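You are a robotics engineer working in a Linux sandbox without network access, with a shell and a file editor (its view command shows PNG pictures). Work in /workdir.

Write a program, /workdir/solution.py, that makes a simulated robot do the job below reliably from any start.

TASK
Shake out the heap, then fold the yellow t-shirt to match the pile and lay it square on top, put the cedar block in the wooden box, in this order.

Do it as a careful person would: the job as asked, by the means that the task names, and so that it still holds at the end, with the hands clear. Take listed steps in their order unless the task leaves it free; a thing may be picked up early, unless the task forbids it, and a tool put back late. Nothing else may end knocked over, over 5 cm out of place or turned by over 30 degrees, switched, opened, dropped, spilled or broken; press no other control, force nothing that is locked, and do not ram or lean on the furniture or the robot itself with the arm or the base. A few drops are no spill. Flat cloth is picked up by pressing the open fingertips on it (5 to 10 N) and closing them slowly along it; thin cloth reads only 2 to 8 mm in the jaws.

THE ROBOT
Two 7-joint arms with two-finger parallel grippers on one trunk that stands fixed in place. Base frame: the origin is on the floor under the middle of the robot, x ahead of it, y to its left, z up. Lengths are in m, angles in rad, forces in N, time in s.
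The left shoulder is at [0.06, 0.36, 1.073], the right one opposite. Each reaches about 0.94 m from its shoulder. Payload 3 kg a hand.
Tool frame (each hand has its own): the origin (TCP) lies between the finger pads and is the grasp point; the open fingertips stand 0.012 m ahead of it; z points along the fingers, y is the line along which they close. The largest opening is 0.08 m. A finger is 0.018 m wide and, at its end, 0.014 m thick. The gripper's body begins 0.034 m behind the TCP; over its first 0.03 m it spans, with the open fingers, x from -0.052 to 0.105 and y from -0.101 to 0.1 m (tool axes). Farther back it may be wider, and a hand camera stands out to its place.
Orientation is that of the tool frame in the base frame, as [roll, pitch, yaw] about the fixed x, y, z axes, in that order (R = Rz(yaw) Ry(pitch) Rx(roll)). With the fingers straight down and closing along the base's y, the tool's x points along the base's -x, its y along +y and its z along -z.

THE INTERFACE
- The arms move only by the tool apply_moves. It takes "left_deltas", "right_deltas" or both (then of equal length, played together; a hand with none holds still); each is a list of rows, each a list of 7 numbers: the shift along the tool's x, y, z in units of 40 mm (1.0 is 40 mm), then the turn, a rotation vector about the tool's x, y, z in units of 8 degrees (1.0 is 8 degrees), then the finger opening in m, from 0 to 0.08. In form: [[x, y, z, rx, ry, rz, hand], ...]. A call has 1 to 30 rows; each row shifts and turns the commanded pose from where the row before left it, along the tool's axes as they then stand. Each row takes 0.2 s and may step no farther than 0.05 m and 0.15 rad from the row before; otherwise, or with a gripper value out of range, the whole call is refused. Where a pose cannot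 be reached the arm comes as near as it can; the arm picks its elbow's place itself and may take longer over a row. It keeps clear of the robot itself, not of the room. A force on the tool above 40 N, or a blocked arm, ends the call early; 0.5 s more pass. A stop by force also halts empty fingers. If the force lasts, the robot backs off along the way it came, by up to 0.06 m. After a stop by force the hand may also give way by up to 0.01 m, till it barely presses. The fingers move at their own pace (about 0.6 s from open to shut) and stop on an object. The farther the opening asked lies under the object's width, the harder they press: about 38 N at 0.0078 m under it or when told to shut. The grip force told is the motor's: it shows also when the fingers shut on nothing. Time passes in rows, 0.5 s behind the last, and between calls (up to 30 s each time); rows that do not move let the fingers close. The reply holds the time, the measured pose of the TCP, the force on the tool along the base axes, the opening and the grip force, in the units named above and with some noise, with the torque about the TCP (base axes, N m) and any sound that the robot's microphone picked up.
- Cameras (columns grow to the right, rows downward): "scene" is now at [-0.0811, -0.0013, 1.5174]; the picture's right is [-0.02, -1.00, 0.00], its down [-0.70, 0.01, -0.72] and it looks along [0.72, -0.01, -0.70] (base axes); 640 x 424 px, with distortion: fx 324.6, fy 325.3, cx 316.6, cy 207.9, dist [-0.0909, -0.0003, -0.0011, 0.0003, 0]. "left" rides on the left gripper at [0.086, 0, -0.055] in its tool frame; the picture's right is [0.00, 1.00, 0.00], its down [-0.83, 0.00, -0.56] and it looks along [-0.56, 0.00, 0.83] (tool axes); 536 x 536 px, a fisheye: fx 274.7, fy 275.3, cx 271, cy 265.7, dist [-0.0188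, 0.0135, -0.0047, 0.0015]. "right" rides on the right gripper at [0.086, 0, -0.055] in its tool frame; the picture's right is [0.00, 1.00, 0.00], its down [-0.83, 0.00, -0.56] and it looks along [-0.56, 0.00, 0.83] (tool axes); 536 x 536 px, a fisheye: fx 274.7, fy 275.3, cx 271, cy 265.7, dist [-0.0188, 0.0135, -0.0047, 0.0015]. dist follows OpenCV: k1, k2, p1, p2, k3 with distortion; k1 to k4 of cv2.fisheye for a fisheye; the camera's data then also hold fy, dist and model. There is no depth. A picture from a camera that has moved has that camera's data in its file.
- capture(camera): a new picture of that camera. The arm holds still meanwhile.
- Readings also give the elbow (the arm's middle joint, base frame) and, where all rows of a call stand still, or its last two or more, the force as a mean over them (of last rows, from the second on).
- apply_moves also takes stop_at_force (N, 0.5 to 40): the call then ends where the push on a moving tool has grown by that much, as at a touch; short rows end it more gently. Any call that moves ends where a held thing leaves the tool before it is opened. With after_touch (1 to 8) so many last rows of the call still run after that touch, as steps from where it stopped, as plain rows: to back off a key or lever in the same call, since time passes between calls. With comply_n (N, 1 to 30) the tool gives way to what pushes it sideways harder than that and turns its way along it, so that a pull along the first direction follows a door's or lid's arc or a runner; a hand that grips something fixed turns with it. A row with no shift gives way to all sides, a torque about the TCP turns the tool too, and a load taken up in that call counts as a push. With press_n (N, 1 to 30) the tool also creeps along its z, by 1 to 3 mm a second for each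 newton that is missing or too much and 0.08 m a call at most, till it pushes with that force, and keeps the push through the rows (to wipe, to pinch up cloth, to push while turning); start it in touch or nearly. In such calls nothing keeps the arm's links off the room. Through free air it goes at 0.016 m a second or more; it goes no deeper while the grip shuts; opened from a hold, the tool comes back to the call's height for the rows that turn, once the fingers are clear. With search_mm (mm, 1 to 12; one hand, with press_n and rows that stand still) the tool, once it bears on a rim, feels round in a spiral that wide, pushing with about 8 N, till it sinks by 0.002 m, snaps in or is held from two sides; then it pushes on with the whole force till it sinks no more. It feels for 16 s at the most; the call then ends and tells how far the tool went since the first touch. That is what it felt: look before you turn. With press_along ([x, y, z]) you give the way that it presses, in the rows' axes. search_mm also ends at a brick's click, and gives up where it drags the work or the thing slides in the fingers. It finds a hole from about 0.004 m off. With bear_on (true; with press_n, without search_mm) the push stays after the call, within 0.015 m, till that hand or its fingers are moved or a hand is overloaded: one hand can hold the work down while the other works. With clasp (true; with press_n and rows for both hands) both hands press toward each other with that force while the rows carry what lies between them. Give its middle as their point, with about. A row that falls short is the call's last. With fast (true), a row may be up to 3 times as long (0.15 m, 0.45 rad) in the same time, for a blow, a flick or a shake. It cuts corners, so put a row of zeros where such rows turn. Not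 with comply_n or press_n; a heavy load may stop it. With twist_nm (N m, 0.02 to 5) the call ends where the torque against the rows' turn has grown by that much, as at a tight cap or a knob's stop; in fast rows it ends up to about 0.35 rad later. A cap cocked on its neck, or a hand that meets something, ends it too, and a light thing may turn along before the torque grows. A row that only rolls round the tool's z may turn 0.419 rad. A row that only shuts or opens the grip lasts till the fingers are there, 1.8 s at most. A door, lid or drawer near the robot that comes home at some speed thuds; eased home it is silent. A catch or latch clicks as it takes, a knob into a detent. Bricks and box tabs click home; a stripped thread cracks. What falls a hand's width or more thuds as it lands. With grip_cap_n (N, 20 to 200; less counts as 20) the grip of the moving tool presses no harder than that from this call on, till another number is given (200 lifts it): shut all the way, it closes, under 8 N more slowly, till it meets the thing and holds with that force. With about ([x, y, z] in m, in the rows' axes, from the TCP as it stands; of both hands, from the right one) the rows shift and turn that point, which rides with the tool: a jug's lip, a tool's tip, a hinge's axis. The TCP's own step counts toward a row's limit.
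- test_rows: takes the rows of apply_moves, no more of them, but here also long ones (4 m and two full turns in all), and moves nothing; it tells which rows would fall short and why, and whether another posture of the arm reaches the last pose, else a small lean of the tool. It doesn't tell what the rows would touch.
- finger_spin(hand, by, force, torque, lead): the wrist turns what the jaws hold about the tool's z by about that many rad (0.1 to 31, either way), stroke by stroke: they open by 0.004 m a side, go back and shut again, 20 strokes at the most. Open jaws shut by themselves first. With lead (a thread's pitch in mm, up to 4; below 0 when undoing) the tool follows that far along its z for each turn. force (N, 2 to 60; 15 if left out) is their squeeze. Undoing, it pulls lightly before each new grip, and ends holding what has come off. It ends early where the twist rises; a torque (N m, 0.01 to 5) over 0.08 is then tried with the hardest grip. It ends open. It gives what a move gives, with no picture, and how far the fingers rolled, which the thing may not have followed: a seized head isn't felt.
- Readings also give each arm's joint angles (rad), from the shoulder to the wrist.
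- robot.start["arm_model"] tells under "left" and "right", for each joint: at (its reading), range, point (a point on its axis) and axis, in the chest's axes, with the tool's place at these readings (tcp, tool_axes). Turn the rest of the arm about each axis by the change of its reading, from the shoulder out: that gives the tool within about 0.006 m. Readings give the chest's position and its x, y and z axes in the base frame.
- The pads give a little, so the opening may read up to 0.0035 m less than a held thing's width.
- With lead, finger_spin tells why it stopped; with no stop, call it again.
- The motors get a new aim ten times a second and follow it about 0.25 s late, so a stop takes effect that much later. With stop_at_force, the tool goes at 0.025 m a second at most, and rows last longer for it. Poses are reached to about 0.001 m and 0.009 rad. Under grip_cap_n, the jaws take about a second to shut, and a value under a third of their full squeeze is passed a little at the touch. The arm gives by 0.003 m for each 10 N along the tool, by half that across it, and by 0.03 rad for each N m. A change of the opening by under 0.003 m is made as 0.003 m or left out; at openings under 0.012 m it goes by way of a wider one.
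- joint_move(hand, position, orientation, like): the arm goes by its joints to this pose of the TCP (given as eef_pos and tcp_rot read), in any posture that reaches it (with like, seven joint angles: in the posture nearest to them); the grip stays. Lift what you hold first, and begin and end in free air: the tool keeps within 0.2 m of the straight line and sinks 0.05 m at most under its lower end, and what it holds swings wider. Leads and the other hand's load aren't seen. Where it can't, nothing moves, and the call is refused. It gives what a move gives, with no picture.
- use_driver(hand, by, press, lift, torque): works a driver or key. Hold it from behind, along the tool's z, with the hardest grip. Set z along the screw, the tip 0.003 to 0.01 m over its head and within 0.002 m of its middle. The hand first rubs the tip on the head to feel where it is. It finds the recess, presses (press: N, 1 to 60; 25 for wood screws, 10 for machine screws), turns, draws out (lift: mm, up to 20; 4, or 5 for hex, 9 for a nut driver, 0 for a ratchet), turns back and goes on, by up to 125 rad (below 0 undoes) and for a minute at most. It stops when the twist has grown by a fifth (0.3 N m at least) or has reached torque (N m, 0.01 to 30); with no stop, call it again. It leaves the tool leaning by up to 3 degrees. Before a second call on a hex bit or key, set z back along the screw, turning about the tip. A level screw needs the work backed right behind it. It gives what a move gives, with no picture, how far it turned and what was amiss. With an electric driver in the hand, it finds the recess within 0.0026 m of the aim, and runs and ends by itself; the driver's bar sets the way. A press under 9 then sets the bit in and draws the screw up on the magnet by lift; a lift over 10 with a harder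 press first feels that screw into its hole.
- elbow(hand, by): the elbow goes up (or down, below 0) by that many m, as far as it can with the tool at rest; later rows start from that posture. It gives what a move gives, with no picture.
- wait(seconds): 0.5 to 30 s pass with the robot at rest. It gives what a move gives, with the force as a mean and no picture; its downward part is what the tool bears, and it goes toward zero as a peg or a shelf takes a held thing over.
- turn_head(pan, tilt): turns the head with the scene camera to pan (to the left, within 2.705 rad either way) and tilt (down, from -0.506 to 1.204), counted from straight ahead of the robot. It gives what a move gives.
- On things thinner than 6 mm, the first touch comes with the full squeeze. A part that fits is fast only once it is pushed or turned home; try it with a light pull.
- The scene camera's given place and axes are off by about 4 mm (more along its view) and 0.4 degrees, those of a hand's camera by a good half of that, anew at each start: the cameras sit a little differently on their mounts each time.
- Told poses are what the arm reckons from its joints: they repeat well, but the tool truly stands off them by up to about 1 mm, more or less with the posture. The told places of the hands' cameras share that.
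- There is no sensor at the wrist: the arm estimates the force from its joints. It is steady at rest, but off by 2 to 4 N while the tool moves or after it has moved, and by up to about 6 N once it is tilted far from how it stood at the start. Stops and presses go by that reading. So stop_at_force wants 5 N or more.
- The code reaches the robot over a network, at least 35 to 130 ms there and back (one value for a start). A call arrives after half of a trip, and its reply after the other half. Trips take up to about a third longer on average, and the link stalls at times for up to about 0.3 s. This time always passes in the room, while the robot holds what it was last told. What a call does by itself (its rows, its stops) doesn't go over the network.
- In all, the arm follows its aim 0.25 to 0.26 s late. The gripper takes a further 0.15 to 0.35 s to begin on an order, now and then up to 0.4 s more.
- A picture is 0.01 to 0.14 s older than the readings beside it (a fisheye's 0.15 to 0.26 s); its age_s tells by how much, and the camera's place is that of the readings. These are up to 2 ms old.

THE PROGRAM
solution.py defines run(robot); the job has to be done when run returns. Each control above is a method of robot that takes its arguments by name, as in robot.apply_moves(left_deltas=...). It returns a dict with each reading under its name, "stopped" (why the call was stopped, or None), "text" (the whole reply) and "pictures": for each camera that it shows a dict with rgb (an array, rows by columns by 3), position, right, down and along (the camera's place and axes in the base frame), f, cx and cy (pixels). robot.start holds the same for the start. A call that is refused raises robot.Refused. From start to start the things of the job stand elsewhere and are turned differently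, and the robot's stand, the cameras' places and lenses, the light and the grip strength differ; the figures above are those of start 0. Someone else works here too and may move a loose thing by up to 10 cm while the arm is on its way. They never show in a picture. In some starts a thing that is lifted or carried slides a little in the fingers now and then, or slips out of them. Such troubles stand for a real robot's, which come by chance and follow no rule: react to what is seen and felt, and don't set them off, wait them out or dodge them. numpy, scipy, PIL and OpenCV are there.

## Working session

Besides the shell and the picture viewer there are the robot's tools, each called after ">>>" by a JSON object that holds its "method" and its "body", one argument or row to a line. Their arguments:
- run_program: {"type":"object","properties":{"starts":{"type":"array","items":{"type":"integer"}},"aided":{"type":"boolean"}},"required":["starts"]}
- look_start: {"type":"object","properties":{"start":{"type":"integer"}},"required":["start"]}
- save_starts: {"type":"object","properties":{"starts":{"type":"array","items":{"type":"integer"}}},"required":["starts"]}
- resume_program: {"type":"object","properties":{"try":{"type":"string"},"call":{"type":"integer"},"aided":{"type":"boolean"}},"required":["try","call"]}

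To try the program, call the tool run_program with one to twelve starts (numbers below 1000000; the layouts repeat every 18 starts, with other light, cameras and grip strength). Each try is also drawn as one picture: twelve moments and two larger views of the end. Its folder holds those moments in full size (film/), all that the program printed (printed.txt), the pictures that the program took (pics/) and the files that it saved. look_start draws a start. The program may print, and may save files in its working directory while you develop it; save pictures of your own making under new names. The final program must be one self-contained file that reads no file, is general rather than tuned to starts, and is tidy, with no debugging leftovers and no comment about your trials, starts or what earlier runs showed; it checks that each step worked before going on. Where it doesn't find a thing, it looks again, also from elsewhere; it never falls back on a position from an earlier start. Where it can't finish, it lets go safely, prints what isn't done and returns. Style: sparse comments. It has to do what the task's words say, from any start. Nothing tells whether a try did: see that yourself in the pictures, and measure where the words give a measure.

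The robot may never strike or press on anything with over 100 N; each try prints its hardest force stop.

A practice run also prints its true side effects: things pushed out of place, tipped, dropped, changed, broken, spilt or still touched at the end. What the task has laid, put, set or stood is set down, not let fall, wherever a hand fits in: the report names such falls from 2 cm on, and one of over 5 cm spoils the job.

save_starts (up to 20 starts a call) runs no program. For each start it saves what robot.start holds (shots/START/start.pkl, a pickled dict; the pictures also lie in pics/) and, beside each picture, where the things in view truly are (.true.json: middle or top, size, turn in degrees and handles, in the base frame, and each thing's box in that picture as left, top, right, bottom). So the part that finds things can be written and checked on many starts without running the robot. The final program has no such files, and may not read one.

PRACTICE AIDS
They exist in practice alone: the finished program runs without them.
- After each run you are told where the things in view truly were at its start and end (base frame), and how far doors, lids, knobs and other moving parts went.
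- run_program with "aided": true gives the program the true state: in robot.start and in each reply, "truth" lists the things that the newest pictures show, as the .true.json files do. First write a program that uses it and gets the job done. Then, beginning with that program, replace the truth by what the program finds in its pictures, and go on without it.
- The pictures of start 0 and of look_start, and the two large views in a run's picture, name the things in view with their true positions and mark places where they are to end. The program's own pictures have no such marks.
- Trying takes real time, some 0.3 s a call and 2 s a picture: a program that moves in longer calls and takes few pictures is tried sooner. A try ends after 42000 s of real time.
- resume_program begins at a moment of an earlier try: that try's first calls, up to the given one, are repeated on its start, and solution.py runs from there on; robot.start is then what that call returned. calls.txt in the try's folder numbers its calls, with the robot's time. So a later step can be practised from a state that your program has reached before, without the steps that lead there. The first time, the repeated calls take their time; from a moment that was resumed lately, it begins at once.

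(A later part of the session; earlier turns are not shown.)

```bash
cd /workdir; cat dev/base.py; cat dev/sight.py; cat dev/common.py
```

```text
from collections import namedtuple

import cv2
import numpy as np
from scipy import ndimage, optimize
from scipy.spatial.transform import Rotation

HANDS = ("left", "right")
SIDE = {"left": 1, "right": -1}
OTHER = {"left": "right", "right": "left"}
SHOULDER = {"left": np.array([0.06, 0.36, 1.073]), "right": np.array([0.06, -0.36, 1.073])}
DOWN = np.diag([-1.0, 1.0, -1.0])
UP = np.array([0.0, 0.0, 1.0])


def vec(*a):
    return np.array(a, float)


def unit(v):
    return np.asarray(v, float) / max(np.linalg.norm(v), 1e-9)


def heading(v):
    return float(np.degrees(np.arctan2(v[1], v[0])))


def toward(degrees):
    return vec(np.cos(np.radians(degrees)), np.sin(np.radians(degrees)))


def wrap(degrees):
    return (degrees + 180.0) % 360.0 - 180.0


def tool(yaw, lean):
    """Fingers down and turned by yaw, then tipped toward lean (x, y), by its length in degrees."""
    tip = Rotation.from_rotvec(np.radians(vec(lean[1], -lean[0], 0.0)))
    return (tip * Rotation.from_euler("z", yaw, degrees=True)).as_matrix() @ DOWN


def stretch(hand, point, lean):
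    """Distance from the shoulder to the wrist."""
    z, d = tool(0.0, lean)[:, 2], point - SHOULDER[hand]
    return np.hypot(d @ z - 0.207, np.linalg.norm(d - (d @ z) * z) - 0.088)


def within_reach(hand, point, lean):
    """Tips the fingers outward as far as needed, and failing that draws the point in."""
    out = unit((point - SHOULDER[hand])[:2])
    options = [lean + out * extra for extra in np.arange(0.0, max(70.0 - lean @ out, 1.0), 0.5)]
    for option in options:
        if stretch(hand, point, option) <= 0.70:
            return point, option
    best = min(options, key=lambda option: stretch(hand, point, option))
    return point - vec(1, 0, 0) * 1.3 * max(stretch(hand, point, best) - 0.708, 0.0), best


def wrist_room(hand, point, yaw):
    """Degrees left to the nearer stop of the last joint."""
    turn = SIDE[hand] * (yaw - heading(point - SHOULDER[hand]))
    return min(turn + 208.0, 118.0 - turn)


Pose = namedtuple("Pose", "at yaw lean jaw", defaults=(None,) * 4)


class View:
    """A picture with its camera."""

    def __init__(self, picture):
        self.rgb = np.ascontiguousarray(picture["rgb"], np.uint8)
        self.pos = np.array(picture["position"], float)
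        self.axes = np.array([picture[k] for k in ("right", "down", "along")], float)
        self.f = vec(picture["f"], picture.get("fy", picture["f"]))
        self.c = vec(picture["cx"], picture["cy"])
        self.dist = np.array(picture.get("dist", [0] * 5), float)
        self.fisheye = picture.get("model") == "fisheye"

    def project(self, points):
        q = (np.asarray(points, float) - self.pos) @ self.axes.T
        x, y, z, d = q[..., 0], q[..., 1], q[..., 2], self.dist
        if self.fisheye:
            r = np.hypot(x, y) + 1e-12
            t = np.arctan2(r, z)
            s = t * (1 + d[0] * t**2 + d[1] * t**4 + d[2] * t**6 + d[3] * t**8) / r
            u, v, seen = x * s, y * s, t < 1.25
        else:
            x, y = x / np.maximum(z, 1e-6), y / np.maximum(z, 1e-6)
            r2 = np.minimum(x * x + y * y, 9.0)
            s = 1 + d[0] * r2 + d[1] * r2**2 + d[4] * r2**3
            u = x * s + 2 * d[2] * x * y + d[3] * (r2 + 2 * x * x)
            v = y * s + d[2] * (r2 + 2 * y * y) + 2 * d[3] * x * y
            seen = r2 < 2.6
        return np.where(seen[..., None], np.stack([u, v], -1) * self.f + self.c, -1e4)

    def rays(self, pixels):
        pixels = np.asarray(pixels, float)
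        p = (pixels.reshape(-1, 1, 2) - self.c) / self.f
        if self.fisheye:
            n = cv2.fisheye.undistortPoints(p, np.eye(3), self.dist[:4])
        else:
            n = cv2.undistortPointsIter(p, np.eye(3), self.dist, None, None, (3, 30, 1e-9))
        d = np.concatenate([n[:, 0], np.ones((len(n), 1))], 1) @ self.axes
        return (d / np.linalg.norm(d, axis=1, keepdims=True)).reshape(pixels.shape[:-1] + (3,))

    def on_plane(self, pixels, level, normal=UP):
        d = self.rays(pixels)
        return self.pos + d * ((level - self.pos @ normal) / (d @ normal))[..., None]

    def sample(self, points, image=None):
        px = self.project(points).astype(np.float32)
        return cv2.remap(self.rgb if image is None else image, px[..., 0], px[..., 1], cv2.INTER_LINEAR)


class Arms:
    """Moves in the base frame on top of the robot's row interface."""

    def __init__(self, robot):
        self.robot = robot
        self.state = dict(robot.start)
        self.aim = {h: self.measured(h, 0.08 if self.width(h) > 0.07 else 0.0) for h in HANDS}

    def pos(self, hand):
        return np.array(self.state[hand + "_eef_pos"], float)

    def axes(self, hand):
        return Rotation.from_euler("xyz", self.state[hand + "_tcp_rot"]).as_matrix()

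    def width(self, hand):
        return self.state[hand + "_gripper_width"]

    def force(self, hand):
        return np.array(self.state[hand + "_wrist_force"], float)

    def measured(self, hand, jaw):
        axes = self.axes(hand)
        lean = unit(axes[:2, 2]) * np.degrees(np.arccos(np.clip(-axes[2, 2], -1, 1)))
        middle = heading(self.pos(hand) - SHOULDER[hand]) - 45.0 * SIDE[hand]
        yaw = heading((tool(0.0, lean) @ DOWN).T @ -axes[:, 0])
        return Pose(self.pos(hand), middle + wrap(yaw - middle), lean, jaw)

    def call(self, name, **args):
        self.state = {**self.state, **getattr(self.robot, name)(**args)}
        return self.state

    def look(self, camera):
        return View(self.call("capture", camera=camera)["pictures"][camera])

    def plan(self, legs, step, turn):
        hands = [h for h in HANDS if any(h in leg for leg in legs)]
        now = {h: self.aim[h]._replace(at=self.pos(h)) for h in hands}
        path = []
        for leg in legs:
            goal = {h: Pose(*(a if b is None else b for a, b in zip(now[h], leg.get(h, Pose())))) for h in hands}
            count = max([leg.get("rows", 1)] + [np.linalg.norm(goal[h].at - now[h].at) / leg.get("step", step) for h in hands]
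                        + [np.hypot(goal[h].yaw - now[h].yaw, np.linalg.norm(goal[h].lean - now[h].lean)) / turn for h in hands])
            count = int(np.ceil(count - 1e-6))
            for k in range(1, count + 1):
                path.append({h: Pose(*(a + (b - a) * k / count for a, b in zip(now[h][:3], goal[h][:3])), goal[h].jaw)
                             for h in hands})
            now = goal
        return path

    def rows(self, path, longest, widest):
        """Rows for each hand, and for each row the index of the pose that it heads for."""
        now = {h: (self.pos(h), self.axes(h)) for h in path[0]}
        rows, index = {h: [] for h in now}, []
        for i, poses in enumerate(path):
            moves = {}
            for h, pose in poses.items():
                at, lean = within_reach(h, pose.at, pose.lean)
                moves[h] = at - now[h][0], Rotation.from_matrix(now[h][1].T @ tool(pose.yaw, lean)).as_rotvec()
            parts = int(np.ceil(max(max(np.linalg.norm(s) / longest, np.linalg.norm(t) / widest) for s, t in moves.values())))
            parts = max(parts, 1)
            for _ in range(parts):
                index.append(i)
                for h, (shift, turn) in moves.items():
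                    at, axes = now[h]
                    row = (*(axes.T @ shift / parts / 0.04), *(np.degrees(turn) / parts / 8), poses[h].jaw)
                    rows[h].append([float(v) for v in row])
                    now[h] = at + shift / parts, axes @ Rotation.from_rotvec(turn / parts).as_matrix()
        return rows, index

    def go(self, *legs, step=0.045, **options):
        """Straight legs, each {hand: Pose}, where None keeps a value. Returns why the move stopped, if it did."""
        scale = 3 if options.get("fast") else 1
        path = self.plan(legs, step, 7.5 * scale)
        for _ in range(8):
            rows, index = self.rows(path, 0.0495 * scale, 0.148 * scale)
            count = int(np.ceil(len(index) / np.ceil(len(index) / 30)))
            last = index[count - 1]
            self.call("apply_moves", **{h + "_deltas": r[:count] for h, r in rows.items()}, **options)
            if self.state["stopped"]:
                self.aim.update({h: self.measured(h, pose.jaw) for h, pose in path[last].items()})
                return self.state["stopped"]
            off = [max(np.linalg.norm(within_reach(h, p.at, p.lean)[0] - self.pos(h)) for h, p in poses.items())
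                   for poses in path[:last + 1]]
            if off[last] > 0.02 and "press_n" not in options:
                last = int(np.argmin(off))
            elif count < len(index) and index[count] == last:
                last -= 1
            if last >= 0:
                self.aim.update(path[last])
            path = path[last + 1:]
            if not path:
                return None
        return "out of reach"


def tint(rgb):
    """Log colour ratios: green to red and blue to green."""
    log = np.log(cv2.GaussianBlur(rgb.astype(np.float32), (0, 0), 0.8) + 4.0)
    return np.dstack([log[..., 1] - log[..., 0], log[..., 2] - log[..., 1]])


class Plan:
    """A picture seen from straight above, on a level plane."""

    def __init__(self, view, xs, ys, z, cell=0.002):
        self.cell, self.origin = cell, vec(xs[0], ys[0])
        self.xy = np.stack(np.meshgrid(np.arange(*xs, cell), np.arange(*ys, cell), indexing="ij"), -1)
        points = np.dstack([self.xy, np.full(self.xy.shape[:2], z)])
        self.rgb = view.sample(points)
        self.tint = view.sample(points, tint(view.rgb))

    def at(self, image, points):
        index = (np.asarray(points, float) - self.origin) / self.cell
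        return ndimage.map_coordinates(image.astype(np.float32), np.moveaxis(index, -1, 0), order=1)


def largest(mask):
    labels, count = ndimage.label(mask)
    return labels == 1 + np.argmax(np.bincount(labels.ravel())[1:]) if count else mask


def yellow(tints, wood):
    a, b = np.moveaxis(tints - wood, -1, 0)
    return ndimage.binary_opening(b + 0.3 * np.minimum(a, 0.0) < -0.23, iterations=1)

TZ = 0.73
NO = vec(0, 0)


def pinch(A, grips, press=7, tag="pinch", z=TZ):
    A.go({h: g._replace(at=vec(*g.at[:2], z + 0.08)) for h, g in grips.items()},
         {**{h: Pose(vec(*g.at[:2], z + 0.019)) for h, g in grips.items()}, "step": 0.035})
    say(A, tag + "-down")
    A.go({**{h: Pose() for h in grips}, "rows": 3}, {h: Pose(jaw=0.0) for h in grips}, press_n=press)
    say(A, tag + "-shut"); print(A.state["text"][:600])


def shake(A, hands, n=2, amp=0.1):
    low = {h: Pose(A.pos(h) - amp * UP) for h in hands}
    high = {h: Pose(A.pos(h)) for h in hands}
    A.go(*[low, low, high, high] * n, step=0.14, fast=True)
    say(A, "shake")


def air_take(A, hand, p):
    yaw = -75.0 * SIDE[hand]
    way = vec(*toward(yaw), 0)
    A.go({hand: Pose(p - 0.14 * way, yaw, 60 * toward(yaw), 0.08)}, {hand: Pose(p + 0.005 * way), "step": 0.04})
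    A.go({hand: Pose(jaw=0.0)})
    say(A, "air-shut")


def pair(x, y, z, half, yaws=(None, None), lean=None, jaw=None, rise=0.0, ahead=0.0):
    return {"left": Pose(vec(x, y + half, z), yaws[0], lean, jaw), "right": Pose(vec(x + ahead, y - half, z + rise), yaws[1], lean, jaw)}


def survey(A, tag, edge, yc, height=0.35):
    A.go({h: Pose(A.pos(h) + vec(-0.01, 0, 0.07)) for h in HANDS},
         {"left": Pose(vec(edge + 0.12, yc, TZ + height), 0.0, NO, 0.08), "right": Pose(vec(edge - 0.05, yc - 0.38, 1.05), 45.0, NO, 0.08)},
         step=0.09, fast=True)
    return shot(A, tag, ("left", "scene"))



def outline(A, tag, edge, yc, cam="left", z=0.738):
    v = A.look(cam)
    cv2.imwrite("v_%s_%s.png" % (tag, cam), v.rgb[:, :, ::-1])
    import json
    json.dump({k: (np.asarray(x).tolist() if k != "model" else x) for k, x in A.state["pictures"][cam].items() if k != "rgb"}, open("v_%s_%s.json" % (tag, cam), "w"))
    P = Plan(v, (edge - 0.05, edge + 0.45), (yc - 0.3, yc + 0.3), z)
    t = P.tint[35:, 40:-40].reshape(-1, 2)[P.rgb[35:, 40:-40].reshape(-1, 3).min(1) > 30]
    wood = np.median(t[t[:, 1] > np.percentile(t[:, 1], 65)], 0)
    m = ndimage.binary_fill_holes(largest(yellow(P.tint, wood)))
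    pts = P.xy[m]
    print("  outline", tag, "x", pts[:, 0].min().round(3), pts[:, 0].max().round(3), "y", pts[:, 1].min().round(3), pts[:, 1].max().round(3), "area", round(m.sum() * 4e-6, 4))
    return pts
```

```bash
cd /workdir; cat dev/p1.py; cat dev/p2.py; cat dev/dbg.py; cat dev/mk.sh; cat dev/lay.py
```

```text
TZ = 0.73
NO = vec(0, 0)


def pinch(A, grips, press=7, tag="pinch", z=TZ):
    A.go({h: g._replace(at=vec(*g.at[:2], z + 0.08)) for h, g in grips.items()},
         {**{h: Pose(vec(*g.at[:2], z + 0.019)) for h, g in grips.items()}, "step": 0.035})
    say(A, tag + "-down")
    A.go({**{h: Pose() for h in grips}, "rows": 3}, {h: Pose(jaw=0.0) for h in grips}, press_n=press)
    say(A, tag + "-shut")


def shake(A, hands, n=2, amp=0.1):
    low = {h: Pose(A.pos(h) - amp * UP) for h in hands}
    high = {h: Pose(A.pos(h)) for h in hands}
    A.go(*[low, low, high, high] * n, step=0.14, fast=True)
    say(A, "shake")


def air_take(A, hand, p):
    yaw = -75.0 * SIDE[hand]
    way = vec(*toward(yaw), 0)
    A.go({hand: Pose(p - 0.14 * way, yaw, 60 * toward(yaw), 0.08)}, {hand: Pose(p + 0.005 * way), "step": 0.04})
    A.go({hand: Pose(jaw=0.0)})
    say(A, "air-shut")


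def pair(x, y, z, half, yaws=(None, None), lean=None, jaw=None, rise=0.0, ahead=0.0):
    return {"left": Pose(vec(x, y + half, z), yaws[0], lean, jaw), "right": Pose(vec(x + ahead, y - half, z + rise), yaws[1], lean, jaw)}


def survey(A, tag, edge, yc, height=0.35):
    A.go({h: Pose(A.pos(h) + vec(-0.01, 0, 0.07)) for h in HANDS},
         {"left": Pose(vec(edge + 0.12, yc, TZ + height), 0.0, NO, 0.08), "right": Pose(vec(edge - 0.05, yc - 0.38, 1.05), 45.0, NO, 0.08)},
         step=0.09, fast=True)
    return shot(A, tag, ("left", "scene"))


def frame(t):
    oc, neck = np.array(t["own_corners"])[:, :2], np.array(t["neck"])[:2]
    near, far = (oc[0], oc[1]) if oc[0][0] < oc[1][0] else (oc[1], oc[0])
    along = unit(neck - (near + far) / 2)
    across = vec(-along[1], along[0]) * np.sign(-along[1])
    a, b = neck - (oc[0] + oc[1]) / 2, oc[0] - oc[1]
    print("  frame hem", np.linalg.norm(near - far).round(3), "len", np.linalg.norm(a).round(3), "head", round(heading(along)), "faceup", a[0] * b[1] - a[1] * b[0] > 0)
    return near, far, neck, along, across, a[0] * b[1] - a[1] * b[0] > 0


def open_up(A, n, top):
    t = A.tt = truth(A)
    c, oc = vec(*t["centre"]), np.array(t["own_corners"])
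    A.call("turn_head", pan=0.0, tilt=0.65)
    A.go({"right": Pose(vec(0.36, -0.33, 1.0), 70.0, 30 * toward(70)), "left": Pose(vec(c[0] - 0.05, c[1], 1.0), 0.0, NO)}, step=0.09, fast=True)
    shot(A, "0heap", ("left",))
    holder, taker = "left", "right"
    if top:
        A.go({"left": Pose(vec(c[0], c[1], 0.815), jaw=0.05)}, {"left": Pose(jaw=0.0)})
    else:
        held = 2 if oc[2][0] < oc[3][0] else 3
        d = unit((c - oc[held]) * vec(1, 1, 0))
        pinch(A, {"left": Pose(oc[held] + 0.018 * d, wrap(heading(d) - 90 + 45) - 45, NO, 0.05)})
    for k in range(2 if top else 1):
        s = SIDE[holder]
        A.go({holder: Pose(A.pos(holder) + (0.35 if k == 0 else 0.02) * UP)},
             {holder: Pose(vec(0.42, 0.06 * s, 1.42), -75.0 * s, NO), taker: Pose(vec(0.36, -0.33 * s, 1.0), 70.0 * s, 30 * toward(70 * s), 0.08)}, step=0.09, fast=True)
        shake(A, [holder])
        A.call("wait", seconds=0.5)
        t = shot(A, "1hang%d" % k, ("scene", taker))
        oc = np.array(t["own_corners"])
        j = 2 + int(np.argmin(oc[2:, 2]))
        p = oc[j] + 0.025 * unit(A.pos(holder) - oc[j])
        span = np.linalg.norm(p - A.pos(holder))
        air_take(A, taker, p)
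        if top and k == 0:
            A.go({holder: Pose(vec(0.42, 0.2, 1.25)), taker: Pose(vec(0.42, -0.05, 1.25), 75.0, NO)}, {holder: Pose(jaw=0.08), "rows": 4},
                 {holder: Pose(vec(0.40, 0.33, 1.27))})
            holder, taker = taker, holder
    return span, holder


def spread(A, span, holder, edge, yc):
    s = SIDE[holder]
    A.go(pair(edge - 0.10, yc * 0.7, 1.2 + 0.12 * s, 0.35 * span, (-85.0, 85.0), NO, rise=-0.24 * s), pair(edge - 0.10, yc, 1.15, 0.49 * span, (-90.0, 90.0), NO))
    say(A, "spread")
    shot(A, "2spread")
    h = 0.49 * span
    A.go(pair(edge - 0.08, yc, TZ + 0.26, h), pair(edge + 0.08, yc, TZ + 0.24, h), pair(edge + 0.235, yc, TZ + 0.14, h))
    say(A, "ss-laid")


def toward_lay(A, edge, y, half, rise, depth, near):
    far = min(near + depth, 0.93)
    slack = near + depth - far
    A.go(pair(far - slack - 0.02, y, TZ + depth + 0.04, half, rise=rise))
    shot(A, "5out")
    legs = [pair(far - slack, y, TZ + depth + 0.015, half, rise=rise)]
    if slack > 0.0:
        legs.append(pair(far, y, TZ + depth - slack + 0.01, half, rise=rise))
    legs += [pair(near + 0.01, y, TZ + 0.04, half, rise=rise), pair(near, y, TZ + 0.025, half, ahead=-rise)]
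    A.go(*legs)
    say(A, "side-laid")


def side_hold_x(A, edge, yc):
    A.go({"left": Pose(A.pos("left") + vec(0.02, -0.02, -0.07))}, {"left": Pose(jaw=0.05), "rows": 3},
         {"left": Pose(A.pos("left") + vec(-0.05, 0, 0.08))},
         {"left": Pose(vec(edge + 0.05, yc - 0.04, 1.0), 0.0, NO, 0.08), "right": Pose(vec(edge + 0.17, yc - 0.33, TZ + 0.18))})
    t = shot(A, "3ss", ("left", "scene"))
    hem = np.array(t["own_corners"][:2])
    hem = hem[np.argmin(hem[:, 1])]
    pinch(A, {"left": Pose(hem + vec(0.018, 0.012, 0), 0.0, NO, 0.045)})
    half, rise = 0.155, 0.06
    y = yc + 0.195 - half
    A.go({"left": Pose(A.pos("left") + vec(0.0, 0.02, 0.12)), "right": Pose(A.pos("right") + vec(-0.05, 0.03, 0.1))},
         pair(edge + 0.02, y - 0.05, 1.22, half - 0.01, (-90.0, 90.0), NO, rise=rise), pair(edge, y, 1.27, half, rise=rise), step=0.07, fast=True)
    shot(A, "4side")
    shake(A, HANDS, amp=0.08)
    shot(A, "4sideshaken")
    toward_lay(A, edge, y, half, rise, 0.40, max(edge + 0.01, 0.55) if edge < 0.6 else edge - 0.02)


def side_hold_y(A, edge, yc):
    A.go({h: Pose(A.pos(h) + vec(0.03, 0, -0.08)) for h in HANDS}, {**{h: Pose(jaw=0.05) for h in HANDS}, "rows": 3})
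    t = survey(A, "3ss", edge, yc)
    hem = np.array(t["own_corners"][:2])
    hem = hem[np.argsort(-hem[:, 1])]
    pinch(A, {"left": Pose(hem[0] + vec(0.012, -0.018, 0), -90.0, NO, 0.045), "right": Pose(hem[1] + vec(0.012, 0.018, 0), 90.0, NO, 0.045)})
    half = np.linalg.norm(A.pos("left") - A.pos("right")) / 2
    y = yc - 0.03
    A.go(pair(edge + 0.08, yc, 1.0, half), pair(edge - 0.08, y, 1.2, half), step=0.07, fast=True)
    shot(A, "3hh")
    A.go(pair(edge - 0.08, y, TZ + 0.36, half), pair(edge + 0.08, y, TZ + 0.34, half), pair(edge + 0.25, y, TZ + 0.22, half))
    A.go({"right": Pose(A.pos("right") + vec(0.04, 0.02, -0.12))}, {"right": Pose(jaw=0.05), "rows": 3},
         {"right": Pose(A.pos("right") + vec(-0.05, 0, 0.05))},
         {"right": Pose(vec(edge + 0.03, y - 0.02, 1.0), 0.0, NO, 0.08), "left": Pose(vec(edge + 0.2, y + 0.3, TZ + 0.24))})
    t = shot(A, "3hhlaid", ("right", "scene"))
    neck = np.array(t["neck"])
    pinch(A, {"right": Pose(neck + vec(0.035, 0.125, 0), 0.0, NO, 0.045)})
    half = 0.18
    y = yc + 0.195 - half
    A.go({"right": Pose(A.pos("right") + vec(0.0, -0.02, 0.15)), "left": Pose(A.pos("left") + vec(-0.05, -0.03, 0.1))},
         pair(edge + 0.02, y + 0.02, 1.22, half - 0.01, (-90.0, 90.0), NO, rise=-0.02), pair(edge, y, 1.27, half, rise=-0.02), step=0.07, fast=True)
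    shot(A, "4side")
    shake(A, HANDS, amp=0.08)
    shot(A, "4sideshaken")
    toward_lay(A, edge, y, half, -0.02, 0.40, max(edge + 0.01, 0.55) if edge < 0.6 else edge - 0.02)


def release(A, hands=HANDS, jaw=0.03):
    A.go({**{h: Pose(jaw=jaw) for h in hands}, "rows": 3})


def flip(A, edge, yc, t):
    near, far, neck, along, across, up = frame(t)
    pinch(A, {"left": Pose(near + 0.015 * along + 0.015 * across, -90.0, 28 * toward(90), 0.045),
              "right": Pose(neck - 0.042 * along - 0.13 * across, 90.0, 12 * toward(-90), 0.045)})
    half = np.linalg.norm(A.pos("left") - A.pos("right")) / 2
    y = yc + 0.195 - half
    A.go(pair(edge + 0.1, y, 1.0, half, lean=NO), pair(edge - 0.08, y, 1.2, half), step=0.07, fast=True)
    shot(A, "6fliphang")
    end = min(edge + 0.32, 0.9)
    A.go(pair(edge - 0.08, y, TZ + 0.28, half), pair(edge + 0.06, y, TZ + 0.27, half), pair(end, y, TZ + 0.035 + edge + 0.32 - end, half))
    say(A, "flipped")
    release(A)
    return survey(A, "6flipped", edge, yc)


def japanese(A, edge, yc, t, press, jaw):
    near, far, neck, along, across, up = frame(t)
    mid = far - 0.158 * unit(far - near)
    pinch(A, {"left": Pose(mid + 0.014 * along - 0.09 * across, 90.0 + wrap(heading(along) + 90), NO, jaw),
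              "right": Pose(neck - 0.026 * along - 0.09 * across, 90.0 + wrap(heading(along) + 90), 12 * toward(-90), jaw)}, press)
    half = np.linalg.norm(A.pos("left") - A.pos("right")) / 2
    y, x = yc + 0.195 - half, edge + 0.045
    A.go(pair(edge + 0.16, y, TZ + 0.2, half, (90.0, 90.0), NO), pair(x + 0.02, y, TZ + 0.40, half))
    shot(A, "7jhang")
    A.go(pair(x + 0.01, y, TZ + 0.355, half), pair(x + 0.185, y, TZ + 0.19, half), step=0.035)
    shot(A, "7jturn")
    A.go(pair(x, y, TZ + 0.024, half, lean=vec(15, 0)), step=0.035)
    release(A, jaw=0.025)


def valley(A, edge, yc):
    l, r = A.pos("left"), A.pos("right")
    shot(A, "6flat")
    a, b = 0.055, r[0] - l[0]
    legs = []
    for k in (0.25, 0.5, 0.75, 1.0):
        c, s = (1 - np.cos(np.pi * k)), np.sin(np.pi * k)
        legs.append({"left": Pose(l + vec(a * c, 0, 0.8 * a * s + 0.005 * k)), "right": Pose(r + vec((a - b + 0.005) * c, 0, 0.8 * (a - b) * s + 0.005 * k))})
    A.go(*legs, step=0.035)
    release(A)
    t = survey(A, "6valley", edge, yc)
    near, far, neck, along, across, up = frame(t)
    along = vec(0, -1)
    across = vec(1, 0)
    hem = vec(l[0] + a + 0.005, near[1])
    pinch(A, {"left": Pose(hem + 0.014 * along + 0.012 * across, 90.0, NO, 0.045),
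              "right": Pose(vec(r[0] + a - b + 0.017, neck[1] + 0.028), 90.0, 12 * toward(-90), 0.045)})
    half = np.linalg.norm(A.pos("left") - A.pos("right")) / 2
    y, x = yc + 0.195 - half, edge + 0.045
    A.go(pair(edge + 0.16, y, TZ + 0.2, half, (90.0, 90.0), NO), pair(x + 0.16, y, TZ + 0.40, half))
    shot(A, "7jhang")
    A.go(pair(x + 0.175, y, TZ + 0.35, half), pair(x, y, TZ + 0.185, half), step=0.035)
    shot(A, "7jturn")
    A.go(pair(x + 0.18, y, TZ + 0.026, half), step=0.035)
    release(A, jaw=0.025)


def place(A, pile, hang=0.2):
    c, way = np.array(pile["centre"]), vec(*toward(pile["yaw"] + 90), 0)
    top = vec(c[0], c[1], 0.777)
    yaw = pile["yaw"] + 180.0
    A.go({"right": Pose(vec(*A.pos("right")[:2], 1.03)), "left": Pose(vec(0.5, 0.4, 1.1), 0.0, NO, 0.08)},
         {"right": Pose(top + 0.125 * way + (hang + 0.05) * UP, yaw, NO)})
    shot(A, "9over", ("scene", "right"))
    A.go({"right": Pose(top + 0.115 * way + (hang + 0.01) * UP)}, {"right": Pose(top - 0.09 * way + 0.032 * UP, lean=20 * way[:2])}, step=0.03)
    say(A, "placed")
    release(A, ["right"])
    A.go({"right": Pose(A.pos("right") + vec(-0.03, 0, 0.06))}, {"right": Pose(top + vec(-0.04, 0, 0.25), 0.0, NO, 0.08)})
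    shot(A, "9placed", ("right", "scene"))
    print(truth(A))


def cross(A, edge, yc, t, two):
    neck = np.array(t["neck"])
    hem_y = np.mean(np.array(t["own_corners"])[:2, 1])
    y, x = (neck[1] + hem_y) / 2, edge + 0.045 + 0.09
    if not two:
        A.go({"left": Pose(vec(0.5, 0.4, 1.1))}, step=0.09, fast=True)
        pinch(A, {"right": Pose(vec(x, y), 0.0, vec(15, 0), 0.06)}, 9)
        A.go({"right": Pose(A.pos("right") + 0.1 * UP)})
        shot(A, "8lift", ("scene", "right"))
        return
    grips = {"left": Pose(vec(x + 0.072, y), -180.0, vec(10 if x < 0.75 else 22, 0), 0.05), "right": Pose(vec(x - 0.072, y), 0.0, vec(36, 0), 0.05)}
    A.go({"left": grips["left"]._replace(at=vec(x + 0.09, y + 0.03, TZ + 0.15))}, step=0.09, fast=True)
    pinch(A, grips, 9)
    A.go({h: Pose(A.pos(h) + 0.24 * UP) for h in HANDS})
    shot(A, "8lift", ("scene",))
    half = 0.074
    y = yc - 0.06
    A.go({"left": Pose(vec(x + 0.07 + 0.052, y + 0.052, TZ + 0.26), -135.0, vec(20, -10)), "right": Pose(vec(x + 0.07 - 0.052, y - 0.052, TZ + 0.26), 45.0, vec(25, 15))},
         {"left": Pose(vec(x + 0.11, y + half, TZ + 0.25), -90.0, vec(15, -15)), "right": Pose(vec(x + 0.11, y - half, TZ + 0.25), 90.0, vec(15, 15))})
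    shot(A, "8turned", ("scene",))
    A.go(pair(x + 0.10, y, TZ + 0.21, half), pair(x - 0.10, y, TZ + 0.03, half), step=0.03)
    release(A)
    t = survey(A, "8package", edge, y, 0.28)
    A.go({"left": Pose(vec(0.5, 0.4, 1.1))}, step=0.09, fast=True)
    pinch(A, {"right": Pose(vec(x - 0.095, y), 90.0, NO, 0.06)}, 7, z=TZ + 0.005)
    A.go({"right": Pose(A.pos("right") + vec(0.08, 0, 0.12))})


ROUTES = {3: ("Z", 0, 1), 4: ("Z", 0, 0), 8: ("Z", 0, 1), 9: ("F", 0, 1), 7: ("F", 0, 0), 13: ("F", 0, 1),
          14: ("Y", 0, 1), 15: ("Y", 0, 0), 16: ("Y", 0, 1), 0: ("X", 1, 1), 6: ("X", 1, 0), 1: ("F", 0, 1)}


def run(robot):
    A = Arms(robot)
    n = start_no()
    route, top, two = ROUTES[n]
    edge, yc = layout(n)
    print("route", route, top, two, edge, yc)
    pile = truth(A, "folded green t-shirt")
    span, holder = open_up(A, n, top)
    spread(A, span, holder, edge, yc)
    (side_hold_y if route == "Y" else side_hold_x)(A, edge, yc)
    if route == "Z":
        valley(A, edge, yc)
    else:
        release(A)
        t = survey(A, "6side", edge, yc)
        if not frame(t)[-1]:
            t = flip(A, edge, yc, t)
        japanese(A, edge, yc, t, 7 if n % 2 else 10, 0.045 if n % 2 else 0.06)
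    t = survey(A, "7strip", edge, yc)
    cross(A, edge, yc, t, two)
    place(A, pile)


def release(A, hands=HANDS, jaw=0.03):
    A.go({**{h: Pose(jaw=jaw) for h in hands}, "rows": 3})


def halve(A, edge, y):
    half = np.linalg.norm(A.pos("left") - A.pos("right")) / 2 + 0.004
    far = min(edge + 0.42, 0.93)
    A.go(pair(far - 0.02, y, TZ + 0.47, half), step=0.08, fast=True)
    A.go(pair(far, y, TZ + 0.45, half), pair(far - 0.43, y, TZ + 0.035, half))
    shot(A, "4open")
    x = edge + 0.045
    A.go(pair(x - 0.185, y, TZ + 0.035, half))
    shot(A, "4near")
    A.go(pair(x - 0.14, y, TZ + 0.09, half), pair(x - 0.03, y, TZ + 0.175, half), pair(x + 0.04, y, TZ + 0.165, half), pair(x + 0.18, y, TZ + 0.03, half), step=0.04)
    release(A)
    say(A, "halved")


def turn_page(A, hand, pts, y0, across):
    s = SIDE[hand]
    x0 = np.percentile(pts[:, 0], 1)
    x = x0 + 0.10
    band = pts[abs(pts[:, 0] - x) < 0.015]
    out = np.max(s * (band[:, 1] - y0))
    u = out - 0.012
    print("page", hand, "x0", x0, "out", out)
    if across:
        pinch(A, {hand: Pose(vec(x, y0 + s * u), 0.0, NO, 0.04)})
    else:
        pinch(A, {hand: Pose(vec(x, y0 + s * u), 90.0, NO if s > 0 else 12 * toward(-90), 0.035)})
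    w = 0.092
    r = u - w
    A.go(*[{hand: Pose(vec(x, y0 + s * (w + r * np.cos(a)), TZ + 0.02 + 0.012 * a / np.pi + 0.85 * r * np.sin(a)), lean=NO)} for a in np.linspace(0, np.pi, 7)[1:]], step=0.03)
    shot(A, "5page" + hand)
    release(A, [hand], 0.025)


def over(A, edge, y, height=0.28):
    A.go({h: Pose(A.pos(h) + 0.07 * UP) for h in HANDS if A.pos(h)[2] < 0.9},
         {"left": Pose(vec(edge + 0.1, y, TZ + height), 0.0, NO, 0.08), "right": Pose(vec(edge + 0.03, y - 0.33, 0.95), 60.0, NO, 0.08)}, step=0.09, fast=True)


def place(A, pile, turn, hang=0.2):
    c, way = np.array(pile["centre"]), vec(*toward(pile["yaw"] + 90), 0)
    top = vec(c[0], c[1], 0.777)
    A.go({"right": Pose(A.pos("right") + vec(0.02, 0, 0.05))}, {"right": Pose(vec(A.pos("right")[0] + 0.1, A.pos("right")[1], TZ + 0.24))})
    shot(A, "8lift", ("scene", "right"))
    A.go({"right": Pose(A.pos("right") + vec(0.02, -0.05, 0.07), A.aim["right"].yaw + 30)},
         {"right": Pose(top + 0.125 * way + (hang + 0.05) * UP, A.aim["right"].yaw + turn + pile["yaw"] + 90, NO)})
    shot(A, "9over", ("scene",))
    A.go({"right": Pose(top + 0.115 * way + (hang + 0.01) * UP)}, {"right": Pose(top - 0.09 * way + 0.032 * UP, lean=20 * way[:2])}, step=0.03)
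    say(A, "placed")
    release(A, ["right"])
    A.go({"right": Pose(A.pos("right") + vec(-0.03, 0, 0.06))}, {"right": Pose(top + vec(-0.04, 0, 0.25), 0.0, NO, 0.08)}, step=0.09, fast=True)
    shot(A, "9placed", ("right", "scene"))
    print(truth(A))


def run(robot):
    A = Arms(robot)
    edge, yc = layout(start_no())
    pile = dict(centre=[0.732, -0.227, 0.766], yaw=-86.0)
    y0 = yc - 0.02
    halve(A, edge, y0)
    over(A, edge, y0)
    shot(A, "5half")
    pts = outline(A, "5half", edge, yc)
    near = pts[pts[:, 0] < pts[:, 0].min() + 0.02]
    turn_page(A, "left", pts, y0, False)
    over(A, edge, y0)
    pts = outline(A, "6one", edge, yc)
    A.go({"left": Pose(vec(0.55, 0.42, 1.05))}, step=0.09, fast=True)
    turn_page(A, "right", pts, y0, False)
    over(A, edge, y0)
    pts = outline(A, "7two", edge, yc)
    shot(A, "7two")
    x0 = np.percentile(pts[:, 0], 1)
    y = np.mean(np.percentile(pts[pts[:, 0] < x0 + 0.06][:, 1], [2, 98]))
    A.go({"left": Pose(vec(0.55, 0.42, 1.05)), "right": Pose(vec(edge + 0.03, y - 0.1, 0.9), -68.0)}, step=0.09, fast=True)
    pinch(A, {"right": Pose(vec(x0 + 0.01, y), -68.0, NO, 0.06)}, z=TZ + 0.006)
    place(A, pile, 180.0)

import time, builtins
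T0 = time.time()


def print(*a, **k):
    with open("log.txt", "a") as f:
        builtins.print(*a, file=f)


def say(arms, tag=""):
    s = arms.state
    print(tag, "real=%.0f" % (time.time() - T0), "t=%.1f" % s["time_s"], *["%s p=%s w=%.4f F=%s" % (h[0], np.round(arms.pos(h), 3).tolist(), arms.width(h), np.round(arms.force(h), 1).tolist()) for h in HANDS], "stop=", s["stopped"], flush=True)


def truth(arms, name="yellow t-shirt"):
    for t in arms.state.get("truth", {}).get("things", []) if isinstance(arms.state.get("truth"), dict) else arms.state.get("truth", []):
        if t["name"] == name and "centre" in t:
            return t


def start_no():
    import os, re
    return int(re.search(r"start(\d+)", os.getcwd()).group(1))


def shot(arms, tag, cams=("scene",)):
    for c in cams:
        v = arms.look(c)
        cv2.imwrite("v_%s_%s.png" % (tag, c), v.rgb[:, :, ::-1])
        import json
        json.dump({k: (np.asarray(x).tolist() if k != "model" else x) for k, x in arms.state["pictures"][c].items() if k != "rgb"}, open("v_%s_%s.json" % (tag, c), "w"))
        t = truth(arms)
        if t:
            arms.tt = t
    t = getattr(arms, "tt", None)
    if t:
        print("  #", tag, {k: t[k] for k in ("own_corners", "neck", "lies_open", "top_z") if k in t}, flush=True)
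    return t


def run_no():
    import os
    return int(os.path.basename(os.getcwd()).split("_")[0])
#!/bin/bash
cd /workdir; cat dev/base.py dev/dbg.py "$@" > solution.py; python3 -m py_compile solution.py
DX = {1: 0.1, 2: 0.05, 5: 0.05, 12: 0.05}
DY = {0: 0, 12: 0, 5: -0.05, 16: -0.05, 6: -0.15, 11: -0.15, 10: -0.2}


def layout(n):
    return 0.54 + DX.get(n % 18, 0.0), 0.18 + DY.get(n % 18, -0.1)
```

```bash
cd /workdir; ls runs; ls runs/009_start16; cat runs/009_start16/calls.txt | cut -c1-200; cat runs/009_start16/log.txt | cut -c1-260 | head -80; cat dev/mont.py dev/top.py
```

```text
002_start1
003_start3
004_start0
004_start2
004_start3
004_start4
005_start13
005_start14
005_start3
005_start4
005_start7
005_start8
005_start9
006_start3
007_start3
008_start0
008_start1
008_start13
008_start14
008_start15
008_start16
008_start3
008_start4
008_start6
008_start7
008_start8
008_start9
009_start16
calls.txt
film
film.png
log.txt
pics
printed.txt
solution.py
v_4near_scene.json
v_4near_scene.png
v_4open_scene.json
v_4open_scene.png
v_5half_left.json
v_5half_left.png
v_5half_scene.json
v_5half_scene.png
v_5pageleft_scene.json
v_5pageleft_scene.png
v_5pageright_scene.json
v_5pageright_scene.png
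v_6one_left.json
v_6one_left.png
v_7two_left.json
v_7two_left.png
v_7two_scene.json
v_7two_scene.png
v_8lift_right.json
v_8lift_right.png
v_8lift_scene.json
v_8lift_scene.png
v_9over_scene.json
v_9over_scene.png
v_9placed_right.json
v_9placed_right.png
v_9placed_scene.json
v_9placed_scene.png
1 1.2 s turn_head
2 3.0 s apply_moves
3 3.1 s capture
4 5.9 s apply_moves
5 12.1 s apply_moves
6 14.6 s apply_moves
7 17.4 s apply_moves
8 18.5 s wait
9 18.6 s capture
10 18.7 s capture
11 21.1 s apply_moves
12 22.7 s apply_moves
13 26.1 s apply_moves
14 26.2 s capture
15 29.4 s apply_moves
16 31.8 s apply_moves
17 34.5 s apply_moves
18 34.6 s capture
19 34.7 s capture
20 38.9 s apply_moves
21 41.3 s apply_moves
22 44.2 s apply_moves
23 46.7 s apply_moves
24 52.3 s apply_moves
25 52.4 s capture
26 53.6 s apply_moves
27 53.7 s capture
28 57.7 s apply_moves
29 59.0 s apply_moves
30 61.0 s apply_moves
31 61.0 s capture
32 61.2 s capture
33 64.6 s apply_moves
34 67.0 s apply_moves
35 70.0 s apply_moves
36 70.1 s capture
37 71.3 s apply_moves
38 73.6 s apply_moves
39 73.7 s capture
40 75.4 s apply_moves
41 77.6 s apply_moves
42 83.8 s apply_moves
43 86.8 s apply_moves
44 86.8 s capture
45 89.3 s apply_moves
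46 92.0 s apply_moves
47 92.0 s capture
48 92.2 s capture
49 94.0 s apply_moves
50 95.6 s apply_moves
51 97.8 s apply_moves
52 99.9 s apply_moves
53 100.0 s capture
54 100.2 s capture
55 105.8 s apply_moves
56 105.9 s capture
57 108.9 s apply_moves
58 110.8 s apply_moves
59 113.0 s apply_moves
60 113.0 s capture
61 113.2 s capture
  # 4open {'own_corners': [[0.501, -0.041, 0.753], [0.498, 0.263, 0.757], [0.785, 0.277, 0.731], [0.792, -0.06, 0.731]], 'neck': [0.897, 0.113, 0.732], 'lies_open': 0.92, 'top_z': 0.774}
  # 4near {'own_corners': [[0.399, -0.043, 0.753], [0.399, 0.264, 0.755], [0.682, 0.275, 0.731], [0.688, -0.06, 0.731]], 'neck': [0.793, 0.111, 0.733], 'lies_open': 0.91, 'top_z': 0.773}
halved real=1219 t=59.0 l p=[0.765, 0.251, 0.76] w=0.0301 F=[0.9, 0.5, 0.0] r p=[0.764, -0.03, 0.761] w=0.0304 F=[0.2, -1.5, 0.0] stop= None
  # 5half {'own_corners': [[0.79, -0.035, 0.751], [0.792, 0.257, 0.75], [0.683, 0.275, 0.731], [0.688, -0.06, 0.731]], 'neck': [0.794, 0.111, 0.732], 'lies_open': 0.53, 'top_z': 0.754}
  outline 5half x 0.594 0.808 y -0.092 0.322 area 0.0759
page left x0 0.5960000000000001 out 0.20400000000000046
pinch-down real=1270 t=64.6 l p=[0.698, 0.302, 0.748] w=0.0352 F=[0.7, -0.9, 0.2] r p=[0.571, -0.22, 0.95] w=0.0797 F=[0.0, -0.2, -2.0] stop= None
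pinch-shut real=1329 t=67.0 l p=[0.698, 0.302, 0.746] w=0.0038 F=[1.5, 0.4, 6.5] r p=[0.571, -0.22, 0.95] w=0.0797 F=[0.1, -0.2, -2.1] stop= None
time_s: 67.0
left_eef_pos: [0.6982, 0.3019, 0.7458]
left_tcp_rot: [3.141, 0.001, -1.567]
left_wrist_force: [1.5, 0.4, 6.5]
left_mean force: [0.26, -0.2, 6.8]
left_ft_torque: [-0.11, 0.23, -0.14]
left_gripper_width: 0.0038
left_grip_force: 30.0
left_joint angles: [0.654, 0.932, -0.599, 1.756, 0.77, 0.703, 1.208]
left_elbow: [0.3221, 0.218, 1.207]
right_eef_pos: [0.5709, -0.2204, 0.9498]
right_tcp_rot: [3.14, 0.002, -2.086]
right_wrist_force: [0.1, -0.2, -2.1]
right_mean force: [0.19, -0.21, -2.05]
right_ft_torque: [0.0, -0.01, 0.22]
right_gripper_width: 0.0797
right_grip_force: 0.0
right_joint 
  # 5pageleft {'own_corners': [[0.79, -0.035, 0.751], [0.798, 0.061, 0.738], [0.699, 0.088, 0.744], [0.688, -0.06, 0.731]], 'neck': [0.794, 0.111, 0.732], 'lies_open': 0.34, 'top_z': 0.772}
  outline 6one x 0.592 0.812 y -0.094 0.164 area 0.0496
page right x0 0.5940000000000001 out 0.2039999999999999
pinch-down real=1526 t=77.6 l p=[0.549, 0.42, 1.052] w=0.0794 F=[0.9, -0.6, 0.6] r p=[0.693, -0.083, 0.75] w=0.0346 F=[-0.5, -0.7, -1.5] stop= None
pinch-shut real=1677 t=83.8 l p=[0.549, 0.42, 1.052] w=0.0794 F=[0.8, -1.0, 0.4] r p=[0.696, -0.084, 0.745] w=0.0067 F=[-0.2, -0.8, 7.1] stop= None
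time_s: 83.8
left_eef_pos: [0.5491, 0.4196, 1.052]
left_tcp_rot: [3.138, 0.0, 3.14]
left_wrist_force: [0.8, -1.0, 0.4]
left_mean force: [0.78, -0.99, 0.51]
left_ft_torque: [0.17, 0.11, 0.19]
left_gripper_width: 0.0794
left_grip_force: 0.1
left_joint angles: [0.726, -0.208, -0.817, 2.279, -0.182, 1.012, 0.014]
left_elbow: [0.0929, 0.4111, 1.3939]
right_eef_pos: [0.696, -0.0837, 0.7447]
right_tcp_rot: [-3.131, -0.207, -1.573]
right_wrist_force: [-0.2, -0.8, 7.1]
right_mean force: [-0.49, -0.88, 6.83]
right_ft_torque: [-0.04, -0.24, 0.12]
right_gripper_width: 0.0067
right_grip_force: 2.9
right_jo
  # 5pageright {'own_corners': [[0.794, 0.141, 0.75], [0.795, 0.069, 0.752], [0.696, 0.094, 0.742], [0.696, 0.135, 0.746]], 'neck': [0.791, 0.113, 0.732], 'lies_open': 0.16, 'top_z': 0.794}
  outline 7two x 0.582 0.806 y 0.048 0.178 area 0.0259
  # 7two {'own_corners': [[0.785, 0.139, 0.749], [0.786, 0.062, 0.74], [0.686, 0.093, 0.75], [0.688, 0.151, 0.775]], 'neck': [0.781, 0.112, 0.732], 'lies_open': 0.18, 'top_z': 0.793}
pinch-down real=1919 t=95.6 l p=[0.55, 0.42, 1.05] w=0.0794 F=[0.3, 0.5, 0.3] r p=[0.594, 0.109, 0.759] w=0.0598 F=[-1.0, -0.2, 3.8] stop= None
pinch-shut real=1972 t=97.8 l p=[0.55, 0.42, 1.05] w=0.0794 F=[0.2, 0.6, 0.2] r p=[0.595, 0.109, 0.757] w=0.0042 F=[0.4, -0.4, 6.0] stop= None
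time_s: 97.8
left_eef_pos: [0.5505, 0.4203, 1.0496]
left_tcp_rot: [-3.14, 0.003, 3.141]
left_wrist_force: [0.2, 0.6, 0.2]
left_mean force: [0.29, 0.52, 0.16]
left_ft_torque: [-0.2, 0.1, 0.12]
left_gripper_width: 0.0794
left_grip_force: 0.0
left_joint angles: [0.726, -0.201, -0.822, 2.283, -0.171, 1.0, 0.007]
left_elbow: [0.0941, 0.411, 1.3941]
right_eef_pos: [0.5952, 0.1091, 0.7568]
right_tcp_rot: [3.138, -0.002, 1.955]
right_wrist_force: [0.4, -0.4, 6.0]
right_mean force: [0.11, -0.25, 5.57]
right_ft_torque: [0.09, 0.12, 0.28]
right_gripper_width: 0.0042
right_grip_force: 30.1
right_joint ang
  # 8lift {'own_corners': [[0.673, 0.15, 0.763], [0.783, 0.118, 0.75], [0.685, 0.111, 0.761], [0.699, 0.141, 0.855]], 'neck': [0.764, 0.085, 0.749], 'lies_open': 0.1, 'top_z': 0.977}
  # 9over {'own_corners': [[0.838, -0.186, 0.823], [0.868, -0.063, 0.736], [0.774, -0.105, 0.762], [0.82, -0.245, 0.917]], 'neck': [0.824, -0.132, 0.812], 'lies_open': 0.15, 'top_z': 1.037}
placed real=2331 t=108.9 l p=[0.55, 0.42, 1.05] w=0.0794 F=[0.8, -0.1, 0.8] r p=[0.642, -0.234, 0.809] w=0.0038 F=[1.1, -2.3, -2.3] stop= None
  # 9placed {'own_corners': [[0.829, -0.189, 0.794], [0.843, -0.061, 0.732], [0.774, -0.104, 0.761], [0.729, -0.246, 0.784]], 'neck': [0.794, -0.126, 0.78], 'lies_open': 0.21, 'top_z': 0.83}
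{'name': 'yellow t-shirt', 'centre': [0.77, -0.179, 0.794], 'corners': [[0.86, -0.055, 0.747], [0.632, -0.226, 0.802], [0.724, -0.278, 0.794], [0.87, -0.112, 0.777]], 'top_z': 0.83, 'own_corners': [[0.829, -0.189, 0.794], [0.843, -0.061, 0.732], [0.774, -0.104
import sys,glob,cv2,numpy as np
# usage: mont.py out cols scale file...   (file[@x0,y0,x1,y1])
out,cols,h=sys.argv[1],int(sys.argv[2]),int(sys.argv[3]); ims=[]
for a in sys.argv[4:]:
    pat,*crop=a.split('@')
    for f in sorted(glob.glob(pat)):
        im=cv2.imread(f)
        if crop:
            x0,y0,x1,y1=map(int,crop[0].split(',')); im=im[y0:y1,x0:x1]
        im=cv2.resize(im,(int(im.shape[1]*h/im.shape[0]),h),interpolation=cv2.INTER_CUBIC if h>im.shape[0] else cv2.INTER_AREA)
        p=f.split('/'); lab=(p[1] if len(p)>2 else '')+' '+p[-1][:-4]
        cv2.putText(im,lab,(3,12),0,0.42,(0,0,0),3); cv2.putText(im,lab,(3,12),0,0.42,(255,255,255),1)
        ims.append(im)
rows=[np.hstack(ims[i:i+cols]) for i in range(0,len(ims),cols)]
W=max(r.shape[1] for r in rows)
cv2.imwrite('pics/'+out+'.png',np.vstack([np.pad(r,((0,0),(0,W-r.shape[1]),(0,0))) for r in rows]))
import sys,json,cv2,numpy as np
sys.path.insert(0,'/workdir/dev')
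from base import *
def load(f):
    d=json.load(open(f[:-4]+'.json')); d['rgb']=cv2.imread(f)[:,:,::-1]; return View(d)
def ortho(v,x0,x1,y0,y1,z=0.733,res=0.001,grid=True):
    xs=np.arange(x1,x0,-res); ys=np.arange(y1,y0,-res)
    P=np.stack([*np.meshgrid(xs,ys,indexing='ij'),np.full((len(xs),len(ys)),z)],-1)
    im=v.sample(P)[:,:,::-1].copy()
    if grid:
        for x in np.arange(np.ceil(x0*10)/10,x1,0.1):
            r=int(round((x1-x)/res)); cv2.putText(im,'%.1f'%x,(0,r+4),0,0.4,(255,0,0),1)
            for y in np.arange(np.ceil(y0*10)/10,y1,0.1):
                c=int(round((y1-y)/res)); cv2.drawMarker(im,(c,r),(255,0,0),0,7,1)
        for y in np.arange(np.ceil(y0*10)/10,y1,0.1):
            cv2.putText(im,'%.1f'%y,(int((y1-y)/res)-12,len(xs)-4),0,0.4,(255,0,0),1)
    return im
if __name__=='__main__':
    out=sys.argv[1]; x0,x1,y0,y1,z,res=map(float,sys.argv[2].split(','))
    cv2.imwrite('pics/'+out+'.png',ortho(load(sys.argv[3]),x0,x1,y0,y1,z,res))
```

View /workdir/start0/pics/000_scene.png

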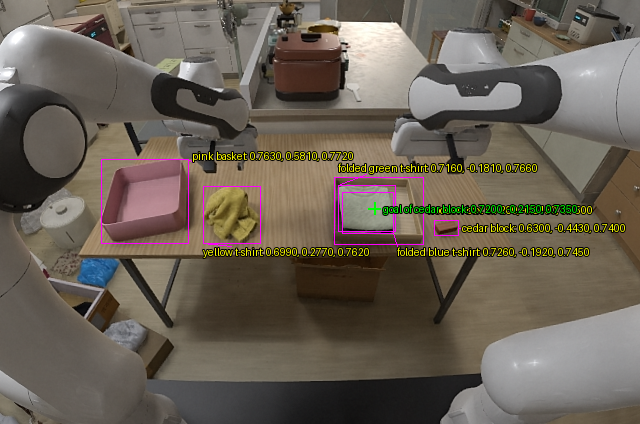

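```bash
cd /workdir; R=runs/009_start16; for t in 5half 6one 7two; do python3 dev/top.py t_$t 0.52,0.9,-0.15,0.38,0.738,0.001 $R/v_${t}_left.png; done; python3 dev/top.py t_pile 0.55,0.93,-0.42,0.0,0.777,0.001 $R/v_8lift_right.png; python3 dev/mont.py m 2 380 pics/t_5half.png pics/t_6one.png pics/t_7two.png $R/v_4open_scene.png; cat shots/16/pics/*scene.true.json | head -120
```

```text
{"time_s": 0.0, "things": [{"name": "yellow t-shirt", "centre": [0.699, 0.227, 0.762], "corners": [[0.75, 0.328, 0.734], [0.582, 0.179, 0.738], [0.655, 0.129, 0.732], [0.799, 0.298, 0.734]], "top_z": 0.841, "own_corners": [[0.695, 0.306, 0.731], [0.704, 0.234, 0.731], [0.601, 0.178, 0.731], [0.776, 0.282, 0.731]], "lies_open": 0.2, "neck": [0.677, 0.143, 0.735], "box": [201, 182, 262, 242]}, {"name": "cedar block", "centre": [0.629, -0.475, 0.74], "size": [0.07, 0.032, 0.02], "yaw": -77.0, "tilt": 0, "foot_top_z": [0.73, 0.75], "box": [440, 214, 465, 229]}, {"name": "wooden box", "top": [0.74, -0.26, 0.735], "size": [0.264, 0.264], "yaw": -88.0}, {"name": "folded green t-shirt", "centre": [0.732, -0.227, 0.766], "size": [0.189, 0.229, 0.021], "yaw": -86.0, "tilt": 0, "foot_top_z": [0.756, 0.777], "box": [340, 175, 406, 222]}, {"name": "folded blue t-shirt", "centre": [0.745, -0.233, 0.745], "size": [0.189, 0.229, 0.021], "yaw": -89.0, "tilt": 0, "foot_top_z": [0.733, 0.757], "box": [346, 200, 405, 225]}, {"name": "wooden box", "centre": [0.74, -0.26, 0.75], "size": [0.28, 0.28, 0.04], "yaw": -88.0, "tilt": 0, "foot_top_z": [0.73, 0.77], "box": [334, 166, 436, 236]}]}
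```

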